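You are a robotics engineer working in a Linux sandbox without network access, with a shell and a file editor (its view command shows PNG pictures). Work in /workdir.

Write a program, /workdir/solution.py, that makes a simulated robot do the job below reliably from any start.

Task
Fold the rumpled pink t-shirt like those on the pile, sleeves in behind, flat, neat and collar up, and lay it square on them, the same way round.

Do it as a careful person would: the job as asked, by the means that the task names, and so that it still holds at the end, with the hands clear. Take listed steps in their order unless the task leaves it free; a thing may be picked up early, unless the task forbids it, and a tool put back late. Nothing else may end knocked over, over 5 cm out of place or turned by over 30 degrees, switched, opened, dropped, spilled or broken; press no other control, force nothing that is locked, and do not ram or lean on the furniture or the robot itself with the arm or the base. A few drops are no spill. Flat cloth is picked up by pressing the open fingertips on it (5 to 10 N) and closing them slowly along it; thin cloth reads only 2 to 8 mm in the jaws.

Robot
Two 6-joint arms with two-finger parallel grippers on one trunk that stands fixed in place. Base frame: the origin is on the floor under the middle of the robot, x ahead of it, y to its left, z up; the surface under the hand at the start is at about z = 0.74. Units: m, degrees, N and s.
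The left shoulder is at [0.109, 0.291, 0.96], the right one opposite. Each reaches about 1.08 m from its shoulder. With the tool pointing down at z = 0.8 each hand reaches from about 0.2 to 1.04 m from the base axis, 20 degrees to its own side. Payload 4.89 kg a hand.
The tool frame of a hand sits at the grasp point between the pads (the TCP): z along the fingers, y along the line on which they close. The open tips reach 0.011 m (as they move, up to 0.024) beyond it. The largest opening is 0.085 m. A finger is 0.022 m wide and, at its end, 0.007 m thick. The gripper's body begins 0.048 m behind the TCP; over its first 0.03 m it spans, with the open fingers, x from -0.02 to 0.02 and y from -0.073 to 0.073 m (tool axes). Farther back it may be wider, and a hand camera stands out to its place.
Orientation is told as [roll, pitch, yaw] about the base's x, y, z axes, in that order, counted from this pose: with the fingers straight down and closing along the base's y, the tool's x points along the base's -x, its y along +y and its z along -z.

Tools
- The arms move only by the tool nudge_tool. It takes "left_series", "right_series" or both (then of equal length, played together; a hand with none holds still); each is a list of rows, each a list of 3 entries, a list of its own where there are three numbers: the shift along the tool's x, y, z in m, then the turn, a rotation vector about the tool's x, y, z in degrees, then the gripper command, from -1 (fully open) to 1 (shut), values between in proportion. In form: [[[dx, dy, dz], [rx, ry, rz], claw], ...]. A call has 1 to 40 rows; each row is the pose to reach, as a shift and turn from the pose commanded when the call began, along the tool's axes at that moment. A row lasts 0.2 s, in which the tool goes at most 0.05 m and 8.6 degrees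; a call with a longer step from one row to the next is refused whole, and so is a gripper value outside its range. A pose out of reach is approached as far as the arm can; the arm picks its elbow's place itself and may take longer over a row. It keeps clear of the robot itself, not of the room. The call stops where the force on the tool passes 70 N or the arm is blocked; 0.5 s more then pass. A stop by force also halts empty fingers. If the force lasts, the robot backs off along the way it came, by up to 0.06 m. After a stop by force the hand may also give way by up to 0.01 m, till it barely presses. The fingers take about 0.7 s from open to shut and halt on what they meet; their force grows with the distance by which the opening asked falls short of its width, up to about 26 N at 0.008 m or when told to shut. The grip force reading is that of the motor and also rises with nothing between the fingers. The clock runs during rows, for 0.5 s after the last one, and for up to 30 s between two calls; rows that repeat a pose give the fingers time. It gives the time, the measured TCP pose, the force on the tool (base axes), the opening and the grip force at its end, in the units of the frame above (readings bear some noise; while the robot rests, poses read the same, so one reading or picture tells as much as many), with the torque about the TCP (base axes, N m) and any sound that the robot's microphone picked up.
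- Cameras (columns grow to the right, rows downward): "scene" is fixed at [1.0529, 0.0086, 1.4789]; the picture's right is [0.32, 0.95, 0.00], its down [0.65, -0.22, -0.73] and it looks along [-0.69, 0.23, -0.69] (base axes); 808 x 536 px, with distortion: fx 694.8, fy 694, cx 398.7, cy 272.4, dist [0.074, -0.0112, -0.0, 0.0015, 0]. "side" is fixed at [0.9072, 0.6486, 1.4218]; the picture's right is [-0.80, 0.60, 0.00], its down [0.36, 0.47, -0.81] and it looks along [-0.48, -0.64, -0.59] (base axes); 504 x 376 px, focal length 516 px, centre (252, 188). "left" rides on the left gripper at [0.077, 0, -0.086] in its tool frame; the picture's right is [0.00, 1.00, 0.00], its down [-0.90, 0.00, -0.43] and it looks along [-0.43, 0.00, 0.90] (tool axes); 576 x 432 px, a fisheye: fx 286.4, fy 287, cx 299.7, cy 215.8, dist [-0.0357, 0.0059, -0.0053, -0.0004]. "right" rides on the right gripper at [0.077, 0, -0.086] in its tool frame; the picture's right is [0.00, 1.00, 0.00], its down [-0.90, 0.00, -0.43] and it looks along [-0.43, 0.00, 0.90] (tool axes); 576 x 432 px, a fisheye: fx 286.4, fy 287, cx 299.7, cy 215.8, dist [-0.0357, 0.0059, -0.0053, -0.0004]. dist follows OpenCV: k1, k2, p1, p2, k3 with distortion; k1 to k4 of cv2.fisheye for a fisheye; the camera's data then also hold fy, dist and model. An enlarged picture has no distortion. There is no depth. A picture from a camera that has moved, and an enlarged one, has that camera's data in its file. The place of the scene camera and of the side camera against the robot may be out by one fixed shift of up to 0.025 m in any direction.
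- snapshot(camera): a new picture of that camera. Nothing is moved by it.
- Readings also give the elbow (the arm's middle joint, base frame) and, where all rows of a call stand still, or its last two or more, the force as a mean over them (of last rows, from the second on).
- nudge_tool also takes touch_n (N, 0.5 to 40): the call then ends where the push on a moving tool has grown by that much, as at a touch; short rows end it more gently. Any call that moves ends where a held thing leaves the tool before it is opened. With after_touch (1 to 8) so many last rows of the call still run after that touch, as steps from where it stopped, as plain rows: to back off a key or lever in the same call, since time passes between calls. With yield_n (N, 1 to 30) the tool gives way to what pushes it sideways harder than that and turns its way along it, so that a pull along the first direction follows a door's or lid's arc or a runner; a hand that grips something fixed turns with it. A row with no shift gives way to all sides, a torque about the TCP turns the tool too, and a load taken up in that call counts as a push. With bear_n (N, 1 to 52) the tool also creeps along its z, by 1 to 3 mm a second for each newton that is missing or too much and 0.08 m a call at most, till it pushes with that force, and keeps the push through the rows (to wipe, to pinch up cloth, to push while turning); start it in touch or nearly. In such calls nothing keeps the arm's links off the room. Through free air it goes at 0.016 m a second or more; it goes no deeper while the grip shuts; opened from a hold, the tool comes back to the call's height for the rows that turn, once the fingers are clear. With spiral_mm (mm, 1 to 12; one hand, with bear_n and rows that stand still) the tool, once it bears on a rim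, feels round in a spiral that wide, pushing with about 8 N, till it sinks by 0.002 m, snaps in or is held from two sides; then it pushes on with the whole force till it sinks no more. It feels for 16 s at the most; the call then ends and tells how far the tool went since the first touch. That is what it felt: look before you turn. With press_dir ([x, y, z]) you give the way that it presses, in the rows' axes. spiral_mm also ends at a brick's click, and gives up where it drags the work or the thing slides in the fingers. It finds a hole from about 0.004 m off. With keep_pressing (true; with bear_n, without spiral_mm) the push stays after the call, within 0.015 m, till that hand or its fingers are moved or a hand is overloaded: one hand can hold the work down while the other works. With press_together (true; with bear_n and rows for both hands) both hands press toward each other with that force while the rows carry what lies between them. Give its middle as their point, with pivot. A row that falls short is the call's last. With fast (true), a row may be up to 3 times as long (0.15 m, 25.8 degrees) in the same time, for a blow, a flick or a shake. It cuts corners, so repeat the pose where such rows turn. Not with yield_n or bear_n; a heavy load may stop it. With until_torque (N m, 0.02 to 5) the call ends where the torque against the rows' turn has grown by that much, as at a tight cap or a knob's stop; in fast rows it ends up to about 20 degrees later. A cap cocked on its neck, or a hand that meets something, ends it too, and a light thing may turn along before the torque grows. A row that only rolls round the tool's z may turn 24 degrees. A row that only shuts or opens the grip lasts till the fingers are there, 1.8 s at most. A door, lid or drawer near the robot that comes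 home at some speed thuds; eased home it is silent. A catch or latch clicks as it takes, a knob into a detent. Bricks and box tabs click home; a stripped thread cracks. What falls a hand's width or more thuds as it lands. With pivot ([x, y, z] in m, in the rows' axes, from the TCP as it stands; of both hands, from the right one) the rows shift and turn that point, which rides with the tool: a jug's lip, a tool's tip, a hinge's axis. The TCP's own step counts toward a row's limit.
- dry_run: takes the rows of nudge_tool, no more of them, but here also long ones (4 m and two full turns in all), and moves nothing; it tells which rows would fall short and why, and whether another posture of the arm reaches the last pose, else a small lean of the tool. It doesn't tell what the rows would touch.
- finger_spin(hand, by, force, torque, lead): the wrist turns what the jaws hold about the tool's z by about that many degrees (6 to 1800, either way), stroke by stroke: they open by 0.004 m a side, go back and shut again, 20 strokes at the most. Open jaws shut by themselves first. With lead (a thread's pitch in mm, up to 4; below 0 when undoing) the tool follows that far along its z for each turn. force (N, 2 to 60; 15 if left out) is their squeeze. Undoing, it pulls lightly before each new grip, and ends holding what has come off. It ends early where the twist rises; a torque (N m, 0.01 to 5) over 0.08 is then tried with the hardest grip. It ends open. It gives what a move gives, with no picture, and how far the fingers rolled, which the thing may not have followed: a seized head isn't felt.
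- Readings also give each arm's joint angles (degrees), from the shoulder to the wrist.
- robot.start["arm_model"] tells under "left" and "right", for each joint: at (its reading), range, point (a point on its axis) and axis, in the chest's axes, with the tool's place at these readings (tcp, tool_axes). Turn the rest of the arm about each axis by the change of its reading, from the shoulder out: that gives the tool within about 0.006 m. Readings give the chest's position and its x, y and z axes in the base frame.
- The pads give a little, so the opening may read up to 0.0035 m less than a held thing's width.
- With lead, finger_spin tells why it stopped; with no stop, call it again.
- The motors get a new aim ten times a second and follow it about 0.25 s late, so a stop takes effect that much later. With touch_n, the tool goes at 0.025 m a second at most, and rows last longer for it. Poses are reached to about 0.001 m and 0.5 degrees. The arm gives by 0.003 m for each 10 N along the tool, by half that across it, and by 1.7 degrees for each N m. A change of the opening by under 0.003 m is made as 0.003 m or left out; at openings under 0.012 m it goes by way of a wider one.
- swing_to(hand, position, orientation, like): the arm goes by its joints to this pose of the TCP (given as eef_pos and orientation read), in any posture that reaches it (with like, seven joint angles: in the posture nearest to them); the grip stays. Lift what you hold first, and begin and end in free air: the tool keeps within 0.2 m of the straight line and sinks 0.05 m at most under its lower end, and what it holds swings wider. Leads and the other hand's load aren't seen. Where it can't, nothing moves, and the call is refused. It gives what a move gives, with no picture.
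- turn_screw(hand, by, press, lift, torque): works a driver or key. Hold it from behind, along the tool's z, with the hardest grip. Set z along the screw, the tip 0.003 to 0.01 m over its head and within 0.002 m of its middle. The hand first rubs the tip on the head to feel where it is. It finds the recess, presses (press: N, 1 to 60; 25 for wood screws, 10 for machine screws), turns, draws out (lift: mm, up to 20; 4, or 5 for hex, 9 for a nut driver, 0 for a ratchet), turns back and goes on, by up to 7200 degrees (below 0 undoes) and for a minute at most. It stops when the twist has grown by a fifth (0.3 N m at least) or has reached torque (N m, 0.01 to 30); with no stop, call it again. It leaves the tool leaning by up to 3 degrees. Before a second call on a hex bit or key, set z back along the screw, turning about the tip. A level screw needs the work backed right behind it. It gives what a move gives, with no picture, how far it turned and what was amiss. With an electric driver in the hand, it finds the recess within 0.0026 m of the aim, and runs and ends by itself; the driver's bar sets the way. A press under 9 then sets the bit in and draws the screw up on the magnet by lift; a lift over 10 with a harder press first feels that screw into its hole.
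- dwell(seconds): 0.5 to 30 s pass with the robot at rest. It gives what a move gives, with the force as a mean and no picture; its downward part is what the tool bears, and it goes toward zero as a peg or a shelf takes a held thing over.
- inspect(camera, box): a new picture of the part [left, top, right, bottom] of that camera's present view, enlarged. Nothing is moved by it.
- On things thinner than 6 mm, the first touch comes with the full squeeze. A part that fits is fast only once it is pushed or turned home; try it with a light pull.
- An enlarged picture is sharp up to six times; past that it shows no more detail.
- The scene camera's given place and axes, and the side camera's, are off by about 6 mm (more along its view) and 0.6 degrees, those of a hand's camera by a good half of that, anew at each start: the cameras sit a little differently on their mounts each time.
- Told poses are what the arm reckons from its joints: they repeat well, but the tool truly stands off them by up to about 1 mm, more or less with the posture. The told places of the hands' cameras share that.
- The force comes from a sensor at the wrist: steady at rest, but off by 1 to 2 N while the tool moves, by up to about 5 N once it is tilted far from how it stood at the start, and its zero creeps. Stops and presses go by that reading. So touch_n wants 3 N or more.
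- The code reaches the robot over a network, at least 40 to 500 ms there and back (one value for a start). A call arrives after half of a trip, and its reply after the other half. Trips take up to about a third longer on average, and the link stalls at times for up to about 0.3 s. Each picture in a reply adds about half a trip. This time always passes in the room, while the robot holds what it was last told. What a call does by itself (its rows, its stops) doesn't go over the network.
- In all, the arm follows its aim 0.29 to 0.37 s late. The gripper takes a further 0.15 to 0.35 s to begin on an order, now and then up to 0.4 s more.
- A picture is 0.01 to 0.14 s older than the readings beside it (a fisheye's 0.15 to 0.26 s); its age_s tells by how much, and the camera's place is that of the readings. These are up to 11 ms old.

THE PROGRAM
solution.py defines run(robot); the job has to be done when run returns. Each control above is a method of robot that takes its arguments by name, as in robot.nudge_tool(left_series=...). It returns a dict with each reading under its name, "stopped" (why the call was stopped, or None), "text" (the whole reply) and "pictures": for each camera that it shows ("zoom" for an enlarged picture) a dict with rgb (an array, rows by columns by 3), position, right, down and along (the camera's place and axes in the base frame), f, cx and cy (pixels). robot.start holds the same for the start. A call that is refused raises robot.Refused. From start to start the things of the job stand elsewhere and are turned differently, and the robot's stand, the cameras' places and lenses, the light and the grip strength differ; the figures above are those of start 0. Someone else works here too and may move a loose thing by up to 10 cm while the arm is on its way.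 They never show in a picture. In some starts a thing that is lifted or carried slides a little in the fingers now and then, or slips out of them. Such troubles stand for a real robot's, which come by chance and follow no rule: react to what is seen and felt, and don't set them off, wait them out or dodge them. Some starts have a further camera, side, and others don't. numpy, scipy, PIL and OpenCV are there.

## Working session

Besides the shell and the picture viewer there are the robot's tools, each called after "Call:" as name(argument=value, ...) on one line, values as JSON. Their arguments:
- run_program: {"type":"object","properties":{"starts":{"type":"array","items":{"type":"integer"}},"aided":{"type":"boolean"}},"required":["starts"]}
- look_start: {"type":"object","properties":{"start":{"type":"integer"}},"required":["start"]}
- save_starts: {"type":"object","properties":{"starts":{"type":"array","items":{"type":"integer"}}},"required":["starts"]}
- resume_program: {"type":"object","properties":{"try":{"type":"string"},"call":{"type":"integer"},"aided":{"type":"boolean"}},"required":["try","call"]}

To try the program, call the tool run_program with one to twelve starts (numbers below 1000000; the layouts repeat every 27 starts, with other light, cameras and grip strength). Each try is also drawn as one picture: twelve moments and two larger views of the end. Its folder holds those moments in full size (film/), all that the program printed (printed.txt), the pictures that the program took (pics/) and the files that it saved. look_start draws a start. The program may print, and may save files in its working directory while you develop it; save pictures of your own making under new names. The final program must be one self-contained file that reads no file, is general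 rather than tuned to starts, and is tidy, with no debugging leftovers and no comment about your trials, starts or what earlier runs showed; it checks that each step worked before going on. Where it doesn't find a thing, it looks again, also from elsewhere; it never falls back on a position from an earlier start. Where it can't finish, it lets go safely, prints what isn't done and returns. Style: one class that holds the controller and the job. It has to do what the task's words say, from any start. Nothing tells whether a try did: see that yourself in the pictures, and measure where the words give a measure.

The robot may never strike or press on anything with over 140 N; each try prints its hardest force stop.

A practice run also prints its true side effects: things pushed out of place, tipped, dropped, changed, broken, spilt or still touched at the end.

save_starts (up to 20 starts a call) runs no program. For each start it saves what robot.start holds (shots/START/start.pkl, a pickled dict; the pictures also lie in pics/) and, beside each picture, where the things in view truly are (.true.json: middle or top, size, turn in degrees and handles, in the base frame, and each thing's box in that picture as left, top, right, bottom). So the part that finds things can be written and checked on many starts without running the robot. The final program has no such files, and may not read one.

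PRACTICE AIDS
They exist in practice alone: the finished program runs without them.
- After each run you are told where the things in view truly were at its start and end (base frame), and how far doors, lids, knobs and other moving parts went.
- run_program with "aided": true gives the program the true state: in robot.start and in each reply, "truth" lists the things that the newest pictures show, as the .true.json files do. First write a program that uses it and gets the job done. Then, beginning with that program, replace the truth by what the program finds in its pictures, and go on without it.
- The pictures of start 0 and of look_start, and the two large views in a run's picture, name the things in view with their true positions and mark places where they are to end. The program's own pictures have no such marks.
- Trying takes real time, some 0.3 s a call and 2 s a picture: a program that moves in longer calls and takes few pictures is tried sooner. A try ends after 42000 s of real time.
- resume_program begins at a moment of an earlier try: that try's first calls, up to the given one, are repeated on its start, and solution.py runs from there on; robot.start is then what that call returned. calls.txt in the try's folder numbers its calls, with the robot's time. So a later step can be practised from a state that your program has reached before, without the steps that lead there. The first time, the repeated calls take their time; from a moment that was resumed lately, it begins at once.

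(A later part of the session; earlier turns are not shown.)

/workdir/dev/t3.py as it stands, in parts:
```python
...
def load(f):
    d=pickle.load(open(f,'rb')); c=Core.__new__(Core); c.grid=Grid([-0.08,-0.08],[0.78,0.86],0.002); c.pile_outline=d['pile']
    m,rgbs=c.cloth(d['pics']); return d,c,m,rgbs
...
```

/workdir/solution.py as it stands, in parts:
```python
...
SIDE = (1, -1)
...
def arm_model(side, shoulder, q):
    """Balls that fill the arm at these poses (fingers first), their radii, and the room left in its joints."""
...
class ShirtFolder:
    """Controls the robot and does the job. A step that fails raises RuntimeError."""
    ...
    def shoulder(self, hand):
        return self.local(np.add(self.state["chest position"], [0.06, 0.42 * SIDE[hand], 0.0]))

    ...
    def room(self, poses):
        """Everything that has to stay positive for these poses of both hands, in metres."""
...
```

```bash
cd /workdir; cat dev/m/dbg.py; cat mk.sh; ls runs | tail -15; for s in 0 8 28; do echo "=== $s"; grep -n -B14 -m1 'FAILED' runs/013_start$s/log.txt | cut -c1-260; done
```

```text
import pickle, time, traceback
np.set_printoptions(legacy='1.25', suppress=True)
T0, SAVED, LAST = time.time(), [0], {}


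def note(*a):
    with open("log.txt", "a") as f:
        print(*a, file=f)


def _plan(self, wish, eased):
    d = abs(eased - wish).max(0)
    r = self.room(eased)
    LAST["plan"] = " dev%s room %.3f#%d" % (np.round(np.r_[1000 * d[:, :3].max(1), d[:, 3:6].max(1)]).astype(int).tolist(), r.min(), r.min(0).argmin())


def _move(self, part):
    who = [f.name for f in traceback.extract_stack()[-4:-2]]
    s = "%-22s t=%.1f r=%.0f n=%d" % ("/".join(who)[-22:], self.state["clock"], time.time() - T0, len(part))
    for h in BOTH:
        q = self.pose(h)
        s += " | %.3f %.3f %.3f %d %d %d F%.0f w%.1f" % (*q[:3], *np.round(q[3:6]), self.state[NAMES[h] + "_force"][2], 1000 * self.state[NAMES[h] + "_grip_width"])
    off = max(np.linalg.norm((self.pose(h) - part[-1, h])[:3]) for h in BOTH)
    stop = self.state["stopped"] or ""
    note(s + LAST.pop("plan", ""), "off %.3f" % off if off > 0.004 else "", "touch" if "changed by" in stop else stop[:150])
    if who[-1] in ("spread", "fold_over", "put_on_pile", "lift_packet", "string_out") or who[-1] == "release" and who[0] == "put_on_pile":
        _side(self, who[-1])
    for l in self.state["text"].split("\n"):
        if "out of reach" in l or "would" in l or "sound" in l.lower():
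            note("      TEXT", l[:260])


def _keep(self, tag, pics):
    keys = lies = None
    for t in self.state.get("truth", []):
        if t["name"] == "pink t-shirt":
            keys, lies = np.array([self.local(p) for p in t["own_corners"] + [t["neck"]]]), t["lies_open"]
    name = "k%02d_%s" % (SAVED[0], tag)
    SAVED[0] += 1
    note("  keep", name, lies, "" if keys is None else np.round(keys, 3).tolist())
    pickle.dump(dict(pics=pics, keys=keys, origin=self.origin, axes=self.axes, pile=self.pile, truth=self.state.get("truth")), open(name + ".pkl", "wb"))
    return name


def _px(grid, z):
    z = (z - grid.low) / grid.cell
    return int(round(z.imag)), int(round(z.real))


def _view(self, pics, view):
    pics = list(pics.values())
    name = _keep(self, [f.name for f in traceback.extract_stack()[:-1] if f.name not in ("see", "search", "look", "w")][-1] if len(pics) == 2 else "tip" if traceback.extract_stack()[-3].name == "string_out" else "crease", pics)
    im = top_view(pics[0], self.grid.at, 0.004)
    if view:
        im[grown(view.mask, 1) & ~view.mask] = (0, 255, 0)
    LAST["im"], LAST["name"] = im, name
    cv2.imwrite(name + ".jpg", im[::-1, ::-1, ::-1])


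def _lay(self, lay, handles):
    im = LAST["im"]
    for z in laid(lay, resample(whole(HEM, ARMPIT, CUFF, TIP, SHOULDER, COLLAR, NECK), 200))[0]:
        cv2.circle(im, _px(self.grid, z), 0, (0, 0, 0), -1)
    for h in handles:
        cv2.line(im, _px(self.grid, h.edge + 0.014 * h.out), _px(self.grid, h.edge - 0.028 * h.out), (255, 255, 0), 2)
    cv2.imwrite(LAST["name"] + ".jpg", im[::-1, ::-1, ::-1])


def _pile(self, pic, top):
    grid = make_grid(self.pile.mean() - 0.28 - 0.28j, self.pile.mean() + 0.28 + 0.28j, 0.002)
    cv2.imwrite(_keep(self, "pile", [pic]) + ".jpg", top_view(pic, grid.at, top - 0.013)[::-1, ::-1, ::-1])


def _shape(self, tag, pile):
    for t in self.state.get("truth", []):
        if t["name"] == "pink t-shirt":
            f = lambda p: "(%d %d %d)" % (*(1000 * raised((plane(self.local(p)) - pile.middle) / pile.axis, p[2] - 0.782)),)
            note("SHAPE", tag, f(t["centre"]), *map(f, t["corners"]), "top %d" % (1000 * (t["top_z"] - 0.782)))


def _end(self, pile):
    _shape(self, "laid", pile)
    if LAST.get("ended"):
        return
    LAST["ended"] = True
    at = lambda z: pile.middle + z * pile.axis
    way = [dict(at=at(-0.085 - 0.025j), height=self.pile_top + 0.07, yaw=bearing(pile.axis), lean=0, give=HELD)]
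    for z in (-0.085 - 0.025j, -0.085 + 0.015j, -0.03 + 0.015j, -0.03 - 0.025j, 0.04 - 0.025j, 0.04 + 0.015j):
        way += [dict(at=at(z), height=self.pile_top + 0.06), dict(height=self.pile_top + 0.012, rows=2), dict(rows=2), dict(height=self.pile_top + 0.06)]
    self.move({LEFT: way + [dict(height=0.2)]}, 0.24)
    self.find_pile(self.pile_top + 0.032)
    _shape(self, "patted", pile)
    p = plane(self.origin) + pile.middle * plane(self.axes[:, 0])
    if min(abs(p - z) for z in REDO) < 0.015:
        raise RuntimeError("redo on trial")


DEV_LIMIT = 430
REDO = [0.6+0.517j, 0.405+0.195j, 0.67+0.176j]


def _side(self, tag):
    pic = self.robot.snapshot(camera="scene")["pictures"]["scene"]
    cv2.imwrite("s%02d_%03d_%s.jpg" % (SAVED[0], self.state["clock"], tag), pic["rgb"][..., ::-1])


ShirtFolder.debug_plan, ShirtFolder.debug_move, ShirtFolder.debug_view = _plan, _move, _view
ShirtFolder.debug_lay, ShirtFolder.debug_pile, ShirtFolder.debug_side, ShirtFolder.debug_end = _lay, _pile, _side, _end


def run(robot):
    try:
        ShirtFolder(robot).run()
    except Exception:
        note(traceback.format_exc())
#!/bin/bash
# mk.sh [final]
cd /workdir/dev/m
if [ "$1" = final ]; then cat a.py b.py c.py | grep -v '#dev$' > /workdir/solution.py; else cat a.py b.py c.py dbg.py "$@" > /workdir/solution.py; fi
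012_start3
012_start4
012_start5
013_start0
013_start1
013_start11
013_start15
013_start16
013_start18
013_start21
013_start23
013_start25
013_start28
013_start4
013_start8
=== 0
99-fold_side/pinch        t=190.7 r=4288 n=7 | 0.423 0.416 0.030 1 0 0 F0 w38.0 | 0.117 0.469 0.033 9 0 0 F0 w38.3 dev[0, 0, 0, 0] room 0.012#24  
100-fold_side/pinch        t=193.3 r=4363 n=9 | 0.423 0.395 0.002 1 0 0 F5 w3.3 | 0.122 0.451 0.003 9 0 0 F7 w3.3 dev[0, 0, 0, 0] room 0.025#24  
101-fold_side/fold_over    t=196.7 r=4481 n=12 | 0.419 0.288 0.009 -1 2 30 F1 w3.3 | 0.096 0.266 0.020 -8 -1 30 F0 w2.6 dev[0, 0, 1, 0] room 0.014#0  
102-fold_side/release      t=198.8 r=4562 n=5 | 0.418 0.264 0.080 -3 4 28 F0 w26.1 | 0.096 0.266 0.020 -8 -1 30 F0 w2.6 dev[0, 0, 3, 0] room 0.012#0  
103-attempt/fold_side      t=200.5 r=4619 n=4 | 0.267 0.456 0.445 -8 -5 0 F-0 w85.1 | 0.096 0.266 0.019 -8 -1 30 F-1 w2.6 dev[0, 0, 0, 0] room 0.045#17  
104-  keep k10_crease 0.44 [[0.433, 0.27, 0.015], [0.426, 0.253, 0.017], [0.065, 0.285, 0.005], [0.099, 0.276, 0.021], [0.02, 0.264, 0.002]]
105-   excess 0.001 tip (0.213+0.317j) [0.061, 0.064, 0.066, 0.067, 0.069, 0.072, 0.074, 0.081, 0.087, 0.092]
106-attempt/fold_side      t=201.9 r=4667 n=1 | 0.268 0.455 0.444 -8 -6 0 F-1 w85.1 | 0.096 0.253 0.019 -8 -1 30 F0 w2.6 dev[0, 0, 0, 0] room 0.044#17  
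107-fold_side/release      t=203.7 r=4711 n=5 | 0.268 0.455 0.444 -8 -6 0 F-1 w85.1 | 0.096 0.229 0.089 -8 -1 30 F-1 w26.1 dev[0, 0, 0, 0] room 0.049#17  
108-look/search            t=205.7 r=4723 n=5 | 0.266 0.454 0.444 -8 -6 0 F-1 w85.1 | 0.251 0.063 0.446 8 -4 0 F-0 w84.8 dev[0, 0, 0, 0] room 0.038#12  
109-  keep k11_fold_side 0.44 [[0.433, 0.27, 0.015], [0.426, 0.253, 0.017], [0.065, 0.285, 0.006], [0.101, 0.27, 0.032], [0.02, 0.264, 0.002]]
110-   side 1 [0.063, 0.064, 0.066, 0.069, 0.071, 0.074, 0.076, 0.083, 0.087, 0.09]
111-   stance [[0.438, 0.318, 0.001, -45.266, 2.137, -5.174, 0.046], [0.438, 0.212, 0.001, 46.447, 7.227, 5.029, 0.046]] 0.2
112-fold_half/pinch        t=209.5 r=4737 n=6 | 0.439 0.318 0.031 -45 2 -5 F-0 w46.5 | 0.438 0.210 0.031 47 7 5 F-0 w46.5 dev[0, 1, 0, 2] room 0.010#12  
113:FAILED the arms find no clear way 
=== 8
98-fold_side/pinch        t=173.9 r=4915 n=7 | 0.418 0.415 0.030 -2 0 0 F-0 w37.5 | 0.117 0.477 0.032 3 0 0 F0 w38.1 dev[0, 1, 0, 1] room 0.011#24  
99-fold_side/pinch        t=176.4 r=4980 n=9 | 0.420 0.396 0.002 -2 0 0 F5 w2.5 | 0.121 0.458 0.003 3 0 0 F7 w1.9 dev[0, 0, 0, 0] room 0.016#24  
100-fold_side/fold_over    t=179.6 r=5077 n=12 | 0.411 0.285 0.010 -2 0 30 F-0 w2.5 | 0.091 0.284 0.019 -6 1 30 F1 w1.9 dev[0, 0, 0, 0] room 0.013#0  
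101-fold_side/release      t=181.4 r=5136 n=5 | 0.411 0.261 0.079 -4 3 29 F-2 w26.4 | 0.091 0.284 0.019 -6 1 30 F0 w1.9 dev[0, 0, 3, 0] room 0.012#0  
102-attempt/fold_side      t=183.2 r=5187 n=4 | 0.267 0.454 0.445 -8 -6 0 F0 w85.3 | 0.091 0.285 0.019 -6 1 30 F0 w1.9 dev[0, 0, 0, 0] room 0.044#17  
103-  keep k10_crease 0.45 [[0.433, 0.269, 0.022], [0.422, 0.265, 0.012], [0.109, 0.282, 0.008], [0.098, 0.305, 0.028], [0.015, 0.277, 0.002]]
104-   excess 0.001 tip (0.209+0.321j) [0.066, 0.071, 0.074, 0.076, 0.077, 0.08, 0.082, 0.085, 0.089, 0.088]
105-attempt/fold_side      t=184.3 r=5219 n=1 | 0.267 0.454 0.445 -8 -6 0 F0 w85.3 | 0.091 0.270 0.019 -6 1 30 F0 w1.9 dev[0, 0, 0, 0] room 0.044#17  
106-fold_side/release      t=186.0 r=5255 n=5 | 0.267 0.454 0.445 -8 -6 0 F-0 w85.3 | 0.090 0.246 0.088 -6 1 30 F0 w26.0 dev[0, 0, 0, 0] room 0.048#17  
107-look/search            t=188.6 r=5260 n=5 | 0.266 0.454 0.445 -8 -6 0 F-0 w85.3 | 0.251 0.063 0.447 8 -4 0 F-0 w85.3 dev[0, 0, 0, 0] room 0.038#12  
108-  keep k11_fold_side 0.45 [[0.433, 0.269, 0.022], [0.423, 0.265, 0.012], [0.109, 0.279, 0.014], [0.1, 0.299, 0.033], [0.015, 0.277, 0.002]]
109-   side 1 [0.07, 0.074, 0.077, 0.079, 0.081, 0.085, 0.085, 0.089, 0.091, 0.09]
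110-   stance [[0.439, 0.32, 0.001, -46.697, 0.547, -5.05, 0.046], [0.432, 0.209, 0.001, 43.428, 5.259, 4.946, 0.046]] 0.1
111-fold_half/pinch        t=191.9 r=5272 n=6 | 0.439 0.321 0.031 -47 1 -5 F-0 w45.6 | 0.430 0.210 0.032 43 6 5 F-0 w45.9 dev[0, 1, 0, 2] room 0.010#12  
112:FAILED the arms find no clear way 
=== 28
88-fold_side/release      t=161.5 r=3831 n=5 | 0.103 0.257 0.019 12 -3 -30 F1 w3.2 | 0.411 0.260 0.080 25 29 -21 F-0 w25.9 dev[0, 0, 0, 3] room 0.010#12  
89-attempt/fold_side      t=163.2 r=3880 n=4 | 0.103 0.257 0.019 12 -3 -30 F1 w3.2 | 0.218 0.058 0.454 8 1 0 F-0 w85.1 dev[0, 0, 0, 0] room 0.022#12  
90-  keep k08_crease 0.73 [[0.437, 0.418, 0.012], [0.43, 0.259, 0.011], [0.11, 0.243, 0.017], [0.109, 0.498, 0.01], [0.022, 0.259, 0.002]]
91-   excess 0.005 tip (0.219+0.312j) [0.077, 0.08, 0.081, 0.082, 0.083, 0.084, 0.087, 0.09, 0.093, 0.094]
92-attempt/fold_side      t=164.7 r=3935 n=2 | 0.103 0.279 0.019 12 -3 -30 F1 w3.2 | 0.218 0.059 0.454 8 0 0 F0 w85.1 dev[0, 0, 0, 0] room 0.025#12  
93-fold_side/release      t=167.3 r=3978 n=5 | 0.103 0.303 0.089 12 -3 -30 F0 w25.9 | 0.218 0.059 0.454 8 0 0 F-0 w85.1 dev[0, 0, 0, 0] room 0.023#12  
94-look/search            t=169.4 r=3983 n=5 | 0.267 0.456 0.443 -8 -6 0 F0 w85.1 | 0.218 0.059 0.453 8 0 0 F-0 w85.1 dev[0, 0, 0, 0] room 0.022#12  
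95-  keep k09_fold_side 0.73 [[0.437, 0.418, 0.012], [0.43, 0.26, 0.012], [0.119, 0.27, 0.024], [0.109, 0.498, 0.01], [0.022, 0.259, 0.002]]
96-   side -1 [0.074, 0.078, 0.079, 0.08, 0.081, 0.082, 0.084, 0.087, 0.091, 0.092]
97-   stance [[0.414, 0.42, 0.0, 1.38, 0.416, -0.265, 0.038], [0.113, 0.498, -0.0, 12.242, 13.657, 0.917, 0.038]] 1.5
98-fold_side/pinch        t=173.3 r=3996 n=8 | 0.408 0.423 0.125 1 0 -1 F0 w37.8 | 0.113 0.496 0.109 14 15 3 F-0 w38.4 dev[1, 2, 1, 2] room 0.005#24 off 0.095 
99-      TEXT left hand out of reach, approached as far as the arm can: row 7 (row 7: the arm would meet the other arm; short by 0.015 m and 1.0 degrees)
100-fold_side/pinch        t=175.3 r=4001 n=4 | 0.411 0.422 0.121 1 1 -2 F0 w37.8 | 0.111 0.496 0.113 13 15 3 F-0 w38.4 off 0.091 
101-      TEXT left hand out of reach, approached as far as the arm can: row 2 (row 2: the arm would meet the other arm; short by 0.003 m and 0.0 degrees)
102:FAILED an arm did not get through: it fell short 
```

```bash
cd /workdir; ls dev; sed -n 1,200p dev/fake3.py | head -150; grep -n -A22 'FAILED an arm did' runs/013_start28/log.txt | cut -c1-220; grep -n "stance\|^table" runs/013_start1/log.txt | tail -8; grep -n "^table" runs/013_start{0,8,28}/log.txt
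```

```text
after.py
cal.py
chk.py
core.py
devs.py
e1.py
e2.py
e3.py
e4.py
fake.py
fake2.py
fake3.py
fin.py
fit.py
geo.py
hang.py
hi.py
hi2.py
ids.txt
land.py
last.py
lib.py
m
m011
m012
m013
mont.py
near.py
p1.py
p2.py
p3.py
proj.py
reach.py
sc.py
score.py
sol_011.py
sol_012.py
sol_013.py
st.py
stages.py
t1.py
t2.py
t3.py
"""Kinematic stand-in with drawn pictures and scripted shirt states."""
import sys,os,json,glob,copy,pickle,time,importlib.util,numpy as np,cv2
from scipy.spatial.transform import Rotation as Ro
sp=importlib.util.spec_from_file_location('sol','/workdir/solution.py'); m=importlib.util.module_from_spec(sp); sp.loader.exec_module(m)
DOWN=m.DOWN
KNOWN={0:.44-.184j,1:.496-.128j,13:.492-.228j,14:.592-.276j,16:.258-.086j,2:.536-.328j,22:.192-.324j,25:.296-.324j,3:.281-.326j,4:.492-.524j,6:.436-.328j,9:.288-.324j}
RING=m.whole(m.HEM,m.ARMPIT,m.CUFF,m.TIP,m.SHOULDER,m.COLLAR,m.NECK)
def rect(c,ax,l,w): return c+ax*np.array([l+1j*w,l-1j*w,-l-1j*w,-l+1j*w])/2
class Fake:
    class Refused(Exception): pass
    def __init__(s,n):
        s.start=pickle.load(open(f'/workdir/shots/{n}/start.pkl','rb')); s.st=copy.deepcopy(s.start); s.st['pictures']={}
        for f in glob.glob(f'/workdir/shots/{n}/pics/*.true.json'):
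            for t in json.load(open(f))['things']:
                if t['name']=='folded pink t-shirt' and t['centre'][2]>0.76: s.pc,s.pa=complex(*t['centre'][:2]),m.along(t['yaw']+90)
                if t['name']=='pink t-shirt': s.heap=complex(*t['centre'][:2])
        s.turn=m.along(-45) if n==16 else 1
        s.o=KNOWN.get(n, s.pc-(.175+.70j))
        s.shirt=[rect(s.heap,m.along(20),.2,.1),rect(s.heap,m.along(70),.16,.09)]; s.white=None
        s.yaw={h:s.st[h+'_orientation'][2] for h in m.NAMES}; s.cpu=0
        r,c=np.mgrid[:432,:576]; P=s.start['pictures']['left']; z=(c-P['cx'])/P['f']+1j*(r-P['cy'])/P['fy']
        t=np.linspace(0,1.4,200); a=np.interp(abs(z),t*np.polyval([*P['dist'][::-1],1],t*t),t); z=z/np.maximum(abs(z),1e-9)*np.sin(a)
        s.rays=np.stack([z.real,z.imag,np.cos(a)],-1); s.P=P
    def R(s,h): return Ro.from_euler('xyz',s.st[h+'_orientation'],degrees=True).as_matrix()@DOWN
    def nudge_tool(s,left_series=None,right_series=None,fast=False,touch_n=None):
        s.st['stopped']=None; s.st['text']=''
        if left_series and right_series: assert len(left_series)==len(right_series)
        for k,(h,rows) in enumerate((('left',left_series),('right',right_series))):
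            if not rows: continue
            assert len(rows)<=40
            json.dumps(rows)
            p=np.zeros(3); r=Ro.identity(); R=s.R(h); p0=np.array(s.st[h+'_eef_pos'])
            for d,rv,c in rows:
                q=Ro.from_rotvec(rv,degrees=True)
                assert np.linalg.norm(np.array(d)-p)<=(0.15 if fast else 0.05),(d,p)
                assert np.degrees((r.inv()*q).magnitude())<=(25.8 if fast else 8.6)
                p=np.array(d); r=q
                s.yaw[h]+=m.wrap(Ro.from_matrix(R@r.as_matrix()@DOWN).as_euler('ZXY',degrees=True)[0]-s.yaw[h])
            e=p0+R@p
            if touch_n:
                s.st['stopped']='changed by'
                if e[2]<p0[2]-.02: e[2]=.7625+(.042 if abs(m.plane(e)-s.pc)<.1 else 0)
            s.st[h+'_eef_pos']=e.tolist()
            s.st[h+'_orientation']=Ro.from_matrix(R@r.as_matrix()@DOWN).as_euler('xyz',degrees=True).tolist()
            s.st[h+'_grip_width']=max(0.003,(1-c)/2*0.085); n=len(rows)
            hd=m.bearing(m.plane(e)-.06-.42j*m.SIDE[k]); s.st[h+'_joint angles']=[-hd*m.SIDE[k],0,0,0,0,0,(s.yaw[h]-hd)*m.SIDE[k]]
        s.st['clock']+=0.2*n+0.8
        return copy.deepcopy(s.st)
    def snapshot(s,camera):
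        if camera=='scene': return dict(s.st,pictures={camera:s.start['pictures'][camera]})
        R=s.R(camera); A=np.array([R@[0,1,0],R@[-.9036,0,-.4284],R@[-.4284,0,.9036]]); pos=s.st[camera+'_eef_pos']+R@m.CAMERA
        d=s.rays@A; g=m.make_grid(-.3-1.2j,1.6+1.4j,.002) if not hasattr(s,'g') else s.g; s.g=g
        rgb=np.full((432,576,3),(120,100,70),'u1')
        for polys,z,col in (([s.o+s.turn*np.array([0,.8,.8+1.4j,1.4j])],.74,(130,165,210)),(s.shirt,.744,(245,150,165)),(s.white or [],.744,(240,240,245)),
                            ([rect(s.pc,s.pa,.229,.189)],.772,(245,150,165)),([rect(s.pc-.06*s.pa,s.pa,.08,.07)],.772,(240,240,245))):
            hit=m.plane(pos+d*((z-pos[2])/np.minimum(d[...,2:],-.01)))
            for p in polys: rgb[m.lookup(g,m.fill(g,p),hit)]=col
        return dict(s.st,pictures={camera:dict(s.P,rgb=rgb,position=pos,right=A[0],down=A[1],along=A[2])})
def test(n):
    f=Fake(n); S=m.ShirtFolder(f); W=lambda z:m.plane(S.origin)+z*m.plane(S.axes[:,0])
    def wrapf(name,before=None,after=None):
        g=getattr(S,name)
        def w(*a,**k):
            if before: before(*a,**k)
            r=g(*a,**k)
            if after: after(r,*a,**k)
            return r
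        setattr(S,name,w)
    def string(hand):
        way=1j*S.forward*m.SIDE[hand]; f.shirt=[W(rect(S.centre-.02+.02*way,way,.36,.07))]
    wrapf('string_out',string)
    st=dict(k=0,up=True)
    def spread(ends,twists,gap,length,finish,draw,across=1j,**k):
        st['k']+=1; f.white=None; dense=m.resample(RING,200)
        if st['k']==1:
            lay=np.array([[S.near+.05,S.mid,0.75,2.4,0.0]]); z=m.laid(lay,dense)[0]; z+=S.near+.03-z.real.min(); f.shirt=[W(m.hull(z))]
            P=m.PATTERN; pts=P.grid.at[P.off_cloth==0]; z=m.laid(lay,pts)[0]; z+=S.near+.03-z.real.min()
            mask=np.zeros(S.grid.at.shape,bool); i=((z-S.grid.low)/.002); mask[i.real.astype(int),i.imag.astype(int).clip(0,460)]=1
            f.shirt=[W(m.outline(S.grid,m.solid(m.grown(mask,1),2)))]
        elif draw==-1 and length<.39:
            z=dense.real+1j*np.minimum(dense.imag,.36) if st['up'] else RING; T=lambda z:W(finish+(z-.36j)*1j); f.shirt=[T(z)]; st['T']=T; st['ring']=RING.copy(); f.white=[T(rect(.24j,1,.08,.05))] if st['up'] else None
        else:
            T=lambda z:W(finish+(z-.018j)*1j*draw); f.shirt=[T(RING)]; st['T']=T; st['ring']=RING.copy()
            if draw!=1: st['up']=not st['up']
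            f.white=[T(rect(.24j,1,.08,.05))] if st['up'] and draw==1 else None
    wrapf('spread',after=spread)
    def fold(r,arcs):
        st['f']=st.get('f',0)+1; z=m.resample(st['ring'],300)
        z={1:np.maximum(z.real,-.08-.05*z.imag)+1j*z.imag,2:np.minimum(z.real,.08+.05*z.imag)+1j*z.imag,3:z.real+1j*np.maximum(z.imag,.202)}[(st['f']-1)%3+1]
        st['ring']=z; f.shirt=[st['T'](z)]
    wrapf('fold_over',after=fold)
    wrapf('check_pile',lambda p:setattr(f,'shirt',[]))
    t=time.process_time(); S.run(); print(n,'clock %.0f cpu %.0f'%(f.st['clock'],time.process_time()-t),flush=True)
if __name__=='__main__':
    for n in sys.argv[1:]:
        d='/tmp/fake/'+n; os.system(f'rm -rf {d}; mkdir -p {d}'); os.chdir(d)
        try: test(int(n))
        except Exception:
            import traceback; print(n,traceback.format_exc()[-900:])
102:FAILED an arm did not get through: it fell short 
103-run/let_go             t=177.2 r=4005 n=3 | 0.410 0.423 0.161 1 3 -2 F0 w40.6 | 0.111 0.495 0.119 13 15 3 F-0 w41.3 dev[1, 0, 22, 11] room 0.004#24 off 0.081 
104-      TEXT right hand out of reach, approached as far as the arm can: row 2 (row 2: the arm would meet the other arm; short by 0.037 m and 1.0 degrees)
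105-run/let_go             t=178.3 r=4008 n=4 | 0.410 0.423 0.161 1 3 -2 F0 w40.6 | 0.111 0.496 0.140 14 15 4 F-1 w41.3 off 0.060 
106-      TEXT right hand out of reach, approached as far as the arm can: row 2 (row 2: the arm would meet the other arm; short by 0.004 m and 0.0 degrees)
107-look/search            t=180.3 r=4013 n=6 | 0.267 0.454 0.444 -8 -6 0 F1 w85.1 | 0.216 0.058 0.452 8 1 0 F-0 w85.1 dev[0, 0, 0, 0] room 0.013#12  
108-  keep k10_lay_flat 0.73 [[0.437, 0.418, 0.012], [0.43, 0.26, 0.012], [0.119, 0.27, 0.024], [0.109, 0.498, 0.01], [0.022, 0.259, 0.002]]
109-   fits [22.5, 3.2, 2.3] area 0.109 print 0 []
110-   plans [('hem', 0.104, [(0.152+0j), (-0.111+0j)]), ('top', 0.092, [(0.155+0.367j), (-0.117+0.39j)])]
111-   stance [[0.067, 0.418, 0.0, -105.749, 0.0, 0.0, 0.042], [0.053, 0.171, 0.0, 4.827, 0.0, 0.0, 0.042]] 1.1
112-take_edge/pinch        t=184.9 r=4035 n=7 | 0.065 0.420 0.030 -106 0 0 F0 w41.9 | 0.052 0.169 0.031 5 -1 0 F0 w42.2 dev[0, 0, 0, 0] room 0.024#0  
113-take_edge/pinch        t=187.5 r=4116 n=9 | 0.067 0.418 0.002 -106 0 0 F4 w2.6 | 0.055 0.172 0.003 5 0 0 F8 w3.5 dev[0, 0, 0, 0] room 0.049#5  
114-lift_by_top/spread     t=190.4 r=4220 n=9 | 0.272 0.361 0.457 -108 0 0 F-0 w2.6 | 0.275 0.158 0.453 134 -3 -15 F-1 w3.5 dev[0, 0, 0, 16] room 0.009#12 off 0.007 
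115-lift_by_top/spread     t=192.3 r=4284 n=5 | 0.272 0.380 0.457 -108 0 0 F-0 w2.6 | 0.274 0.140 0.453 134 -3 -16 F-0 w3.5 dev[0, 0, 0, 0] room 0.013#12 off 0.032 touch
116-   gap 0.228 run 0.399 length 0.359
117-lift_by_top/spread     t=196.9 r=4435 n=16 | 0.071 0.375 0.005 -108 -8 24 F0 w2.6 | 0.074 0.145 0.006 134 -18 -18 F4 w3.5 dev[0, 0, 24, 40] room 0.007#12  
118-spread/release         t=198.9 r=4493 n=5 | 0.041 0.376 0.074 -108 -8 23 F-0 w30.4 | 0.043 0.144 0.074 134 -17 -18 F-0 w30.4 dev[0, 0, 0, 0] room 0.041#5  
119-look/search            t=201.3 r=4514 n=8 | 0.265 0.454 0.446 -8 -6 0 F-0 w85.1 | 0.217 0.058 0.453 8 0 0 F-0 w85.1 dev[0, 0, 0, 0] room 0.022#12  
120-  keep k11_lay_flat 0.64 [[0.415, 0.369, 0.013], [0.391, 0.214, 0.011], [0.074, 0.228, 0.026], [0.072, 0.434, 0.009], [0.01, 0.179, 0.004]]
121-   fits [26.3, 9.7, 4.3] area 0.099 print 0 ['top']
122-   plans [('hem', 0.127, [(0.152+0j), (-0.095+0j)]), ('top', 0.322, [(0.155+0.367j), (-0.142+0.375j)])]
123-   stance [[0.411, 0.367, 0.0, -49.528, 0.0, 0.0, 0.042], [0.395, 0.159, 0.0, -99.175, -9.818, 0.871, 0.042]] 3.3
124-take_edge/pinch        t=206.3 r=4532 n=8 | 0.412 0.367 0.030 -50 0 0 F1 w42.2 | 0.396 0.159 0.031 -99 -10 1 F0 w41.9 dev[0, 1, 0, 1] room 0.009#12  
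38:   stance [[0.144, 0.473, 0.0, -20.363, 0.0, 0.0, 0.042], [0.351, 0.235, -0.0, 93.857, 12.781, -1.886, 0.042]] 0.9
50:   stance [[0.429, 0.375, 0.0, -49.799, 0.0, 0.0, 0.042], [0.408, 0.091, 0.0, 60.555, 4.793, -0.17, 0.042]] 0.1
60:   stance [[0.04, 0.126, 0.0, -52.029, 0.0, 0.0, 0.042], [0.342, 0.118, 0.0, 33.817, 0.0, -0.0, 0.042]] 0.1
72:   stance [[0.094, 0.414, 0.0, -121.921, 0.0, 0.0, 0.042], [0.086, 0.109, 0.0, 115.593, 0.0, 0.0, 0.042]] 1.1
84:   stance [[0.127, 0.018, 0.0, 9.013, -0.001, -0.0, 0.038], [0.418, 0.11, 0.0, 2.287, 8.053, 0.396, 0.038]] 1.4
97:   stance [[0.41, 0.42, 0.0, 2.062, -0.163, -0.028, 0.038], [0.121, 0.476, 0.0, 21.584, 10.164, 0.438, 0.038]] 1.0
110:   stance [[0.438, 0.327, 0.001, -42.708, 1.37, -4.902, 0.046], [0.443, 0.19, 0.001, 42.776, 23.53, 4.474, 0.046]] 1.5
125:   stance [[0.22, 0.251, 0.0, 89.042, 0.0, 15.0, 0.056], [0.201, 0.056, 0.456, 8.0, 2.2, 0.0, 0.085]] 0.0
runs/013_start0/log.txt:3:table [ 0.44  -0.184  0.74 ] 0.0 heap (0.121+0.334j) pile (0.151+0.703j) span 0.596 near 0.012 mid 0.260
runs/013_start8/log.txt:3:table [ 0.44  -0.184  0.74 ] 0.0 heap (0.154+0.325j) pile (0.159+0.692j) span 0.592 near 0.012 mid 0.260
runs/013_start28/log.txt:3:table [ 0.492 -0.132  0.74 ] 0.0 heap (0.215+0.368j) pile (0.159+0.7j) span 0.600 near 0.012 mid 0.260
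```

```bash
cd /workdir; grep -h "would meet" runs/01[0-3]_*/log.txt | cut -c1-200 | sort | uniq -c; grep -c "FAILED" runs/01[1-3]_*/log.txt | grep -v ':0'; grep "FAILED" runs/01[1-3]_*/log.txt | cut -c1-160; tail -30 runs/013_start28/calls.txt | head -5; ls runs/013_start28 | head -80 | tr '\n' ' '
```

```text
      1       TEXT left hand out of reach, approached as far as the arm can: row 2 (row 2: the arm would meet the other arm; short by 0.003 m and 0.0 degrees)
      1       TEXT left hand out of reach, approached as far as the arm can: row 4 (row 4: the arm would meet the other arm; short by 0.004 m and 0.0 degrees)
      1       TEXT left hand out of reach, approached as far as the arm can: row 7 (row 7: the arm would meet the other arm; short by 0.015 m and 1.0 degrees)
      1       TEXT right hand out of reach, approached as far as the arm can: row 2 (row 2: the arm would meet the other arm; short by 0.004 m and 0.0 degrees)
      1       TEXT right hand out of reach, approached as far as the arm can: row 2 (row 2: the arm would meet the other arm; short by 0.037 m and 1.0 degrees)
runs/011_start3/log.txt:1
runs/012_start16/log.txt:1
runs/013_start0/log.txt:2
runs/013_start11/log.txt:2
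runs/013_start15/log.txt:1
runs/013_start28/log.txt:1
runs/013_start4/log.txt:2
runs/013_start8/log.txt:1
runs/011_start3/log.txt:FAILED the fingers closed on nothing
runs/012_start16/log.txt:FAILED the shirt could not be spread flat
runs/013_start0/log.txt:FAILED the arms find no clear way 
runs/013_start0/log.txt:FAILED the shirt could not be spread flat 
runs/013_start11/log.txt:FAILED redo on trial 
runs/013_start11/log.txt:FAILED the shirt could not be spread flat 
runs/013_start15/log.txt:FAILED the shirt does not lie square on the pile 
runs/013_start28/log.txt:FAILED an arm did not get through: it fell short 
runs/013_start4/log.txt:FAILED redo on trial 
runs/013_start4/log.txt:FAILED the shirt did not trail out
runs/013_start8/log.txt:FAILED the arms find no clear way 
164 284.9 s nudge_tool
165 287.5 s nudge_tool
166 291.6 s nudge_tool
167 291.7 s snapshot
168 293.5 s nudge_tool
calls.txt film film.png k00_lay_flat.jpg k00_lay_flat.pkl k01_tip.jpg k01_tip.pkl k02_tip.jpg k02_tip.pkl k03_lay_flat.jpg k03_lay_flat.pkl k04_lay_flat.jpg k04_lay_flat.pkl k05_lift_by_hem.jpg k05_lift_by_hem.pkl k06_lay_flat.jpg k06_lay_flat.pkl k07_lay_flat.jpg k07_lay_flat.pkl k08_crease.jpg k08_crease.pkl k09_fold_side.jpg k09_fold_side.pkl k10_lay_flat.jpg k10_lay_flat.pkl k11_lay_flat.jpg k11_lay_flat.pkl k12_lay_flat.jpg k12_lay_flat.pkl k13_lay_flat.jpg k13_lay_flat.pkl k14_crease.jpg k14_crease.pkl k15_fold_side.jpg k15_fold_side.pkl k16_crease.jpg k16_crease.pkl k17_fold_side.jpg k17_fold_side.pkl k18_pile.jpg k18_pile.pkl k19_put_on_pile.jpg k19_put_on_pile.pkl k20_pile.jpg k20_pile.pkl k21_pile.jpg k21_pile.pkl log.txt pics printed.txt s01_030_string_out.jpg s02_043_string_out.jpg s03_051_spread.jpg s03_055_spread.jpg s03_059_spread.jpg s04_073_spread.jpg s04_076_spread.jpg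 s04_080_spread.jpg s05_096_spread.jpg s05_098_spread.jpg s05_103_spread.jpg s06_115_spread.jpg s06_118_spread.jpg s06_122_spread.jpg s07_137_spread.jpg s07_140_spread.jpg s07_145_spread.jpg s08_159_fold_over.jpg s11_190_spread.jpg s11_192_spread.jpg s11_196_spread.jpg s12_211_spread.jpg s12_214_spread.jpg s12_219_spread.jpg s13_233_spread.jpg s13_236_spread.jpg s13_240_spread.jpg s14_255_fold_over.jpg s16_273_fold_over.jpg s18_291_fold_over.jpg 
```

```bash
cd /workdir; export OMP_NUM_THREADS=1 OPENBLAS_NUM_THREADS=1; grep -n -B3 -A3 "would meet" runs/01[12]_*/log.txt | cut -c1-230; cat > dev/t4.py <<'E'
import sys,importlib.util,numpy as np,pickle,types
sp=importlib.util.spec_from_file_location('sol','/workdir/solution.py'); m=importlib.util.module_from_spec(sp); sp.loader.exec_module(m)
names=['tip']*2+['fing']*2+['knuck']*2+['cam']*2+['back']*2+['body']*6+['link']*3+['outer']*4+['fore']*7+['elbow']*3+['upper']*6
def S(o):
    s=m.ShirtFolder(types.SimpleNamespace(start={'chest position':[0,0,.96]})); s.origin=np.array([o.real,o.imag,.74]); return s
def near(s,q,n=4):
    q=np.array(q,float)
    (a,ra,_),(b,rb,_)=[m.arm_model(m.SIDE[h],s.shoulder(h),q[h]) for h in (0,1)]
    d=np.linalg.norm(a[:,None]-b,axis=-1)-ra[:,None]-rb
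    o=np.dstack(np.unravel_index(np.argsort(d.ravel()),d.shape))[0][:n]
    print(round(float(s.room(q)[-1]),4),[(names[i],int(i),names[j],int(j),round(float(d[i,j]),3)) for i,j in o])
if __name__=='__main__':
    s=S(.44-.184j)
    near(s,[[0.438,0.318,0.001,-45.266,2.137,-5.174,0.046],[0.438,0.212,0.001,46.447,7.227,5.029,0.046]])
    near(s,[[0.422,0.302,0.001,-45.266,2.137,-5.174,0.0],[0.422,0.228,0.001,46.447,7.227,5.029,0.0]])
    s=S(.492-.132j)
    near(s,[[0.408,0.423,0.125,1,0,-1,.038],[0.113,0.496,0.109,14,15,3,.038]])
    near(s,[[0.411,0.422,0.121,1,1,-2,.038],[0.111,0.496,0.113,13,15,3,.038]])
    near(s,[[0.410,0.423,0.161,1,3,-2,.04],[0.111,0.495,0.119,13,15,3,.04]])
    near(s,[[0.410,0.423,0.161,1,3,-2,.04],[0.111,0.495,0.14,14,15,4,.04]])
    near(s,[[0.414, 0.42, 0.0, 1.38, 0.416, -0.265, 0.038], [0.113, 0.498, -0.0, 12.242, 13.657, 0.917, 0.038]])
    near(s,[[0.41, 0.42, 0.0, 2.062, -0.163, -0.028, 0.038], [0.121, 0.476, 0.0, 21.584, 10.164, 0.438, 0.038]])
E
python3 dev/t4.py
```

```text
runs/012_start3/log.txt-52-take_edge/pinch        t=106.5 r=2387 n=9 | 0.520 0.362 0.002 -60 0 0 F6 w4.0 | 0.513 0.083 0.002 35 0 0 F7 w2.0 dev[0, 0, 0, 0] room 0.049#17  
runs/012_start3/log.txt-53-lift_by_hem/spread     t=110.2 r=2500 n=12 | 0.181 0.009 0.506 33 0 -23 F1 w3.6 | 0.414 0.011 0.507 129 -1 0 F-0 w2.0 dev[0, 0, 23, 0] room 0.009#0 off 0.004 
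runs/012_start3/log.txt-54-lift_by_hem/spread     t=113.6 r=2599 n=5 | 0.151 0.009 0.506 33 -2 -22 F2 w3.6 | 0.444 0.012 0.507 128 -3 -3 F-0 w2.0 dev[0, 0, 4, 7] room 0.010#24 off 0.020 touch
runs/012_start3/log.txt:55:      TEXT left hand out of reach, approached as far as the arm can: row 4 (row 4: the arm would meet the other arm; short by 0.004 m and 0.0 degrees)
runs/012_start3/log.txt-56-   gap 0.281 run 0.410 length 0.410
runs/012_start3/log.txt-57-lift_by_hem/spread     t=118.5 r=2743 n=14 | 0.157 0.419 0.003 33 -11 -16 F2 w3.6 | 0.434 0.420 0.004 129 -17 13 F-0 w2.0 dev[0, 0, 14, 3] room 0.009#0  
runs/012_start3/log.txt-58-spread/release         t=121.5 r=2819 n=5 | 0.156 0.450 0.074 33 -8 -12 F2 w29.6 | 0.435 0.450 0.075 131 -10 6 F0 w30.0 dev[0, 0, 5, 8] room 0.008#21  
0.012 [('knuck', 4, 'knuck', 5, 0.018), ('fing', 2, 'fing', 3, 0.034), ('back', 8, 'back', 8, 0.036), ('knuck', 4, 'fing', 3, 0.038)]
-0.0113 [('knuck', 4, 'knuck', 5, -0.005), ('back', 8, 'back', 8, 0.005), ('back', 9, 'back', 9, 0.012), ('back', 9, 'back', 8, 0.013)]
0.0103 [('fore', 27, 'body', 15, 0.017), ('fore', 28, 'body', 15, 0.018), ('elbow', 32, 'link', 17, 0.027), ('fore', 27, 'body', 14, 0.027)]
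0.0098 [('fore', 27, 'body', 15, 0.017), ('fore', 28, 'body', 15, 0.017), ('elbow', 32, 'link', 17, 0.023), ('elbow', 31, 'body', 15, 0.025)]
0.0154 [('fore', 27, 'body', 15, 0.022), ('fore', 28, 'body', 15, 0.028), ('fore', 27, 'body', 14, 0.036), ('fore', 26, 'body', 15, 0.036)]
0.0151 [('fore', 27, 'body', 15, 0.021), ('elbow', 32, 'link', 17, 0.025), ('elbow', 32, 'link', 18, 0.026), ('fore', 28, 'body', 15, 0.027)]
0.0117 [('fore', 27, 'body', 15, 0.018), ('fore', 28, 'body', 15, 0.021), ('fore', 26, 'body', 15, 0.036), ('fore', 27, 'body', 14, 0.038)]
0.0228 [('fore', 27, 'body', 15, 0.029), ('fore', 26, 'body', 15, 0.035), ('fore', 28, 'body', 15, 0.042), ('fore', 26, 'body', 14, 0.047)]
```

```bash
cd /workdir; export OMP_NUM_THREADS=1 OPENBLAS_NUM_THREADS=1; for s in 0 4 11 1 28 15 23 21 8 18 25 16; do echo "== $s"; grep -E "SHAPE|packet \(|beyond|   hands|^pile " runs/013_start$s/log.txt | cut -c1-150; done; cat dev/fin.py
```

```text
== 0
== 4
pile (0.1754+0.7005j) axis -3.8 1510 0
pile top 0.039485641730629246
packet (0.2197+0.3496j) axis -1.5 size 0.214 0.170 extent 0.218 0.190
   hands 2 lean 45 short 0.000
pile (0.1826+0.7012j) axis -2.2 1257 12
beyond 0.010 creases 12 area 0.83 (0.029-0.011j)
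SHAPE laid (6 1 18) (107 98 1) (-89 75 27) (-87 -75 35) (119 -88 3) top 40
pile (0.1812+0.6994j) axis -1.1 1216 4
SHAPE patted (6 1 15) (107 98 2) (-92 76 22) (-87 -75 28) (119 -89 2) top 36
pile (0.1742+0.6978j) axis -1.2 1350 0
pile top 0.039008995476992624
packet (0.2142+0.3439j) axis 1.7 size 0.228 0.170 extent 0.230 0.179
   hands 2 lean 45 short 0.000
pile (0.1788+0.697j) axis 0.0 1207 0
beyond 0.005 creases 0 area 0.89 (0.012-0.01j)
SHAPE laid (-5 0 16) (99 -83 7) (91 90 10) (-98 71 35) (-93 -86 18) top 42
== 11
pile (0.154+0.6659j) axis 15.5 1347 2
pile top 0.04021280169674172
packet (0.3699+0.2966j) axis -0.5 size 0.224 0.182 extent 0.227 0.190
   hands 2 lean 30 short 0.000
pile (0.1506+0.6591j) axis 15.1 1297 0
beyond 0.003 creases 0 area 0.96 (0.005-0.001j)
SHAPE laid (-5 -7 17) (103 -88 8) (94 87 6) (-93 76 21) (-98 -87 19) top 41
pile (0.1507+0.656j) axis 16.7 1334 0
SHAPE patted (-6 -8 14) (103 -89 7) (95 85 7) (-95 77 18) (-103 -89 10) top 34
== 1
pile (0.1678+0.6999j) axis 11.8 1322 1
pile top 0.03854947870338048
packet (0.2265+0.2504j) axis -1.0 size 0.219 0.182 extent 0.222 0.187
   hands 1 lean 45 short 0.000
pile (0.1775+0.7039j) axis 9.5 1309 62
beyond 0.020 creases 61 area 0.99 (0.028+0.005j)
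SHAPE laid (9 5 19) (121 -70 6) (120 82 4) (-86 75 11) (-86 -74 11) top 44
pile (0.1752+0.7036j) axis 9.5 1235 29
SHAPE patted (8 6 14) (116 -75 4) (117 85 4) (-90 79 9) (-89 -75 5) top 34
== 28
pile (0.1727+0.7109j) axis 12.0 1224 0
pile top 0.03982970738631294
packet (0.2234+0.2566j) axis 2.3 size 0.218 0.189 extent 0.220 0.193
   hands 1 lean 45 short 0.000
pile (0.1826+0.7159j) axis 10.7 1240 41
beyond 0.018 creases 41 area 1.01 (0.032+0.005j)
SHAPE laid (10 -2 19) (123 -77 16) (112 74 4) (-91 77 12) (-73 -85 15) top 42
pile (0.1771+0.7124j) axis 14.5 1241 50
SHAPE patted (10 -2 15) (122 -85 -6) (110 77 4) (-94 78 7) (-75 -87 7) top 35
== 15
pile (0.1492+0.6462j) axis -5.2 1805 0
pile top 0.03885737111556453
packet (0.222+0.25j) axis -0.0 size 0.218 0.180 extent 0.220 0.188
   hands 2 lean 45 short 0.029
pile (0.1593+0.6429j) axis -6.3 1838 48
beyond 0.016 creases 48 area 1.02 (0.041+0.007j)
SHAPE laid (11 -4 19) (111 96 -7) (-75 80 18) (-78 -88 14) (111 -85 -1) top 44
pile (0.1545+0.6423j) axis -3.7 1542 50
SHAPE patted (13 -4 14) (113 98 -8) (-82 80 18) (-82 -89 4) (114 -84 -9) top 38
pile (0.1498+0.6492j) axis -5.7 1404 0
pile top 0.03914766977630223
packet (0.2209+0.2568j) axis 1.2 size 0.220 0.168 extent 0.224 0.194
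   hands 2 lean 45 short 0.038
pile (0.1536+0.6507j) axis -4.4 1765 57
beyond 0.007 creases 57 area 1.26 (0.039-0.002j)
SHAPE laid (9 0 18) (120 -87 5) (97 101 -5) (-94 70 27) (-80 -74 32) top 43
== 23
pile (0.1656+0.7031j) axis -2.3 1142 0
pile top 0.04005233798449581
packet (0.218+0.2471j) axis 0.0 size 0.220 0.186 extent 0.222 0.194
   hands 2 lean 45 short 0.015
pile (0.1697+0.7051j) axis 0.0 1042 0
beyond 0.010 creases 0 area 0.91 (0.013-0.001j)
SHAPE laid (-1 1 14) (110 -83 4) (98 102 10) (-99 82 26) (-82 -86 19) top 46
pile (0.1645+0.7009j) axis 1.8 1038 1
SHAPE patted (-2 1 12) (111 -83 3) (91 107 5) (-103 80 19) (-92 -87 5) top 30
== 21
pile (0.18+0.6264j) axis 5.9 1372 0
pile top 0.038467054277765395
packet (0.2194+0.2577j) axis 2.3 size 0.221 0.172 extent 0.223 0.187
   hands 2 lean 45 short 0.024
pile (0.1827+0.6314j) axis 5.2 1273 0
beyond 0.010 creases 0 area 0.93 (0.009-0.001j)
SHAPE laid (-2 1 18) (90 -93 6) (84 94 7) (-94 84 25) (-97 -71 22) top 42
pile (0.1769+0.6228j) axis 9.5 1199 0
SHAPE patted (-2 0 14) (93 -98 4) (86 92 7) (-98 83 19) (-104 -72 7) top 37
== 8
pile (0.1753+0.6992j) axis 2.3 1359 0
pile top 0.040028863611014785
packet (0.2177+0.26j) axis 2.5 size 0.221 0.175 extent 0.225 0.190
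   hands 2 lean 45 short 0.000
pile (0.1772+0.7064j) axis 3.8 1148 0
beyond 0.013 creases 0 area 0.84 (0.011-0.001j)
SHAPE laid (-2 0 14) (111 -77 7) (81 107 7) (-105 72 31) (-89 -86 16) top 39
pile (0.1758+0.7039j) axis 4.8 1119 0
SHAPE patted (-2 0 12) (107 -85 1) (81 107 7) (-110 72 21) (-95 -87 15) top 30
== 18
pile (0.1725+0.7073j) axis 5.9 1040 0
pile top 0.03976287953734906
packet (0.3618+0.3421j) axis 3.1 size 0.218 0.173 extent 0.221 0.182
   hands 2 lean 30 short 0.000
pile (0.1836+0.7119j) axis 5.2 981 3
beyond 0.015 creases 2 area 0.94 (0.028+0.012j)
SHAPE laid (0 -1 17) (122 -71 10) (111 83 5) (-96 75 23) (-94 -73 25) top 41
pile (0.1804+0.7079j) axis 9.1 982 0
SHAPE patted (0 -1 15) (125 -72 6) (113 83 4) (-96 74 22) (-101 -75 10) top 39
== 25
pile (0.1308+0.7067j) axis -1.2 1166 0
pile top 0.03957785819740995
packet (0.3062+0.3257j) axis 3.1 size 0.219 0.184 extent 0.222 0.190
   hands 2 lean 30 short 0.000
pile (0.1371+0.7043j) axis 0.0 1085 9
beyond 0.008 creases 0 area 0.93 (0.02-0.004j)
SHAPE laid (0 -1 16) (113 -89 10) (105 90 2) (-91 89 18) (-85 -84 35) top 44
pile (0.1361+0.7053j) axis 0.0 1047 4
SHAPE patted (0 -1 13) (115 -88 10) (104 90 3) (-94 87 12) (-94 -86 11) top 33
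== 16
pile (0.1546+0.6371j) axis 3.0 1367 0
pile top 0.04079842815572451
packet (0.2367+0.2653j) axis 3.3 size 0.214 0.181 extent 0.216 0.186
   hands 2 lean 45 short 0.000
pile (0.1634+0.6451j) axis 2.7 1039 0
beyond 0.013 creases 0 area 0.76 (0.038+0.003j)
SHAPE laid (0 4 13) (119 -83 -17) (105 92 14) (-97 80 30) (-91 -85 32) top 42
pile (0.1615+0.6436j) axis 4.1 1050 44
SHAPE patted (0 4 10) (121 -82 -17) (106 91 13) (-103 81 18) (-98 -86 20) top 32
import sys,glob,pickle,numpy as np,cv2; sys.path.insert(0,'/workdir/dev'); from mont import mont; from stages import m
ims=[];ims2=[]
for r in sys.argv[1:]:
    fs=sorted(glob.glob(r+'/k*pile.pkl')); d=pickle.load(open(fs[-1],'rb')); T=d['truth']
    p=max([t for t in T if t['name'].startswith('folded')],key=lambda t:t['centre'][2])
    c=m.plane((np.array(p['centre'])-d['origin'])@d['axes']); a=m.along(p['yaw']+90)/m.plane(d['axes'][:,0])
    g=m.make_grid(-.16-.14j,.16+.14j,.001)
    for f,h,out in ((fs[-1],.055,ims),([f for f in fs if 'put_on' not in f][0],.035,ims2)):
        pic=pickle.load(open(f,'rb'))['pics'][0]; im=m.top_view(pic,c+a*g.at,h).copy()
        for e,col in ((0,(0,255,0)),(15,(255,255,0)),(25,(255,0,0))):
            cv2.rectangle(im,(140-94-e,160-114-e),(140+94+e,160+114+e),col,1)
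        im=im[::-1,::-1,::-1].copy(); cv2.putText(im,r.split('start')[1],(2,14),0,.5,(0,255,255)); out.append(im)
mont([ims[:6],ims[6:] or ims2[:6]],'/workdir/pics/a.png',360)
```

```bash
cd /workdir; export OMP_NUM_THREADS=1 OPENBLAS_NUM_THREADS=1; python3 - <<'E'
import pickle,glob
for s in (23,15):
    f=sorted(glob.glob(f'runs/013_start{s}/k*pile.pkl'))[-1]
    for t in pickle.load(open(f,'rb'))['truth']:
        if 'shirt' in t['name']: print(t)
E
python3 dev/fin.py runs/013_start{4,1,28,15,23,21,8,18,25,16}
```

```text
{'name': 'pink t-shirt', 'centre': [0.651, 0.525, 0.794], 'corners': [[0.762, 0.435, 0.785], [0.749, 0.627, 0.787], [0.554, 0.608, 0.801], [0.558, 0.439, 0.787]], 'top_z': 0.812, 'own_corners': [[0.738, 0.558, 0.788], [0.734, 0.492, 0.787], [0.706, 0.518, 0.787], [0.683, 0.499, 0.787]], 'lies_open': 0.29, 'neck': [0.769, 0.534, 0.783]}
{'name': 'folded pink t-shirt', 'centre': [0.66, 0.525, 0.771], 'size': [0.189, 0.229, 0.021], 'yaw': -92.0, 'tilt': 0, 'foot_top_z': [0.761, 0.782]}
{'name': 'folded pink t-shirt', 'centre': [0.659, 0.515, 0.75], 'size': [0.189, 0.229, 0.021], 'yaw': -94.0, 'tilt': 0, 'foot_top_z': [0.738, 0.762]}
{'name': 'pink t-shirt', 'centre': [0.755, 0.465, 0.8], 'corners': [[0.857, 0.366, 0.787], [0.853, 0.556, 0.777], [0.659, 0.545, 0.809], [0.658, 0.399, 0.815]], 'top_z': 0.826, 'own_corners': [[0.813, 0.504, 0.783], [0.814, 0.418, 0.783], [0.779, 0.455, 0.804], [0.773, 0.47, 0.801]], 'lies_open': 0.26, 'neck': [0.86, 0.463, 0.777]}
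{'name': 'folded pink t-shirt', 'centre': [0.742, 0.463, 0.771], 'size': [0.189, 0.229, 0.021], 'yaw': -95.0, 'tilt': 0, 'foot_top_z': [0.761, 0.782]}
{'name': 'folded pink t-shirt', 'centre': [0.74, 0.45, 0.75], 'size': [0.189, 0.229, 0.021], 'yaw': -97.0, 'tilt': 0, 'foot_top_z': [0.738, 0.762]}
```

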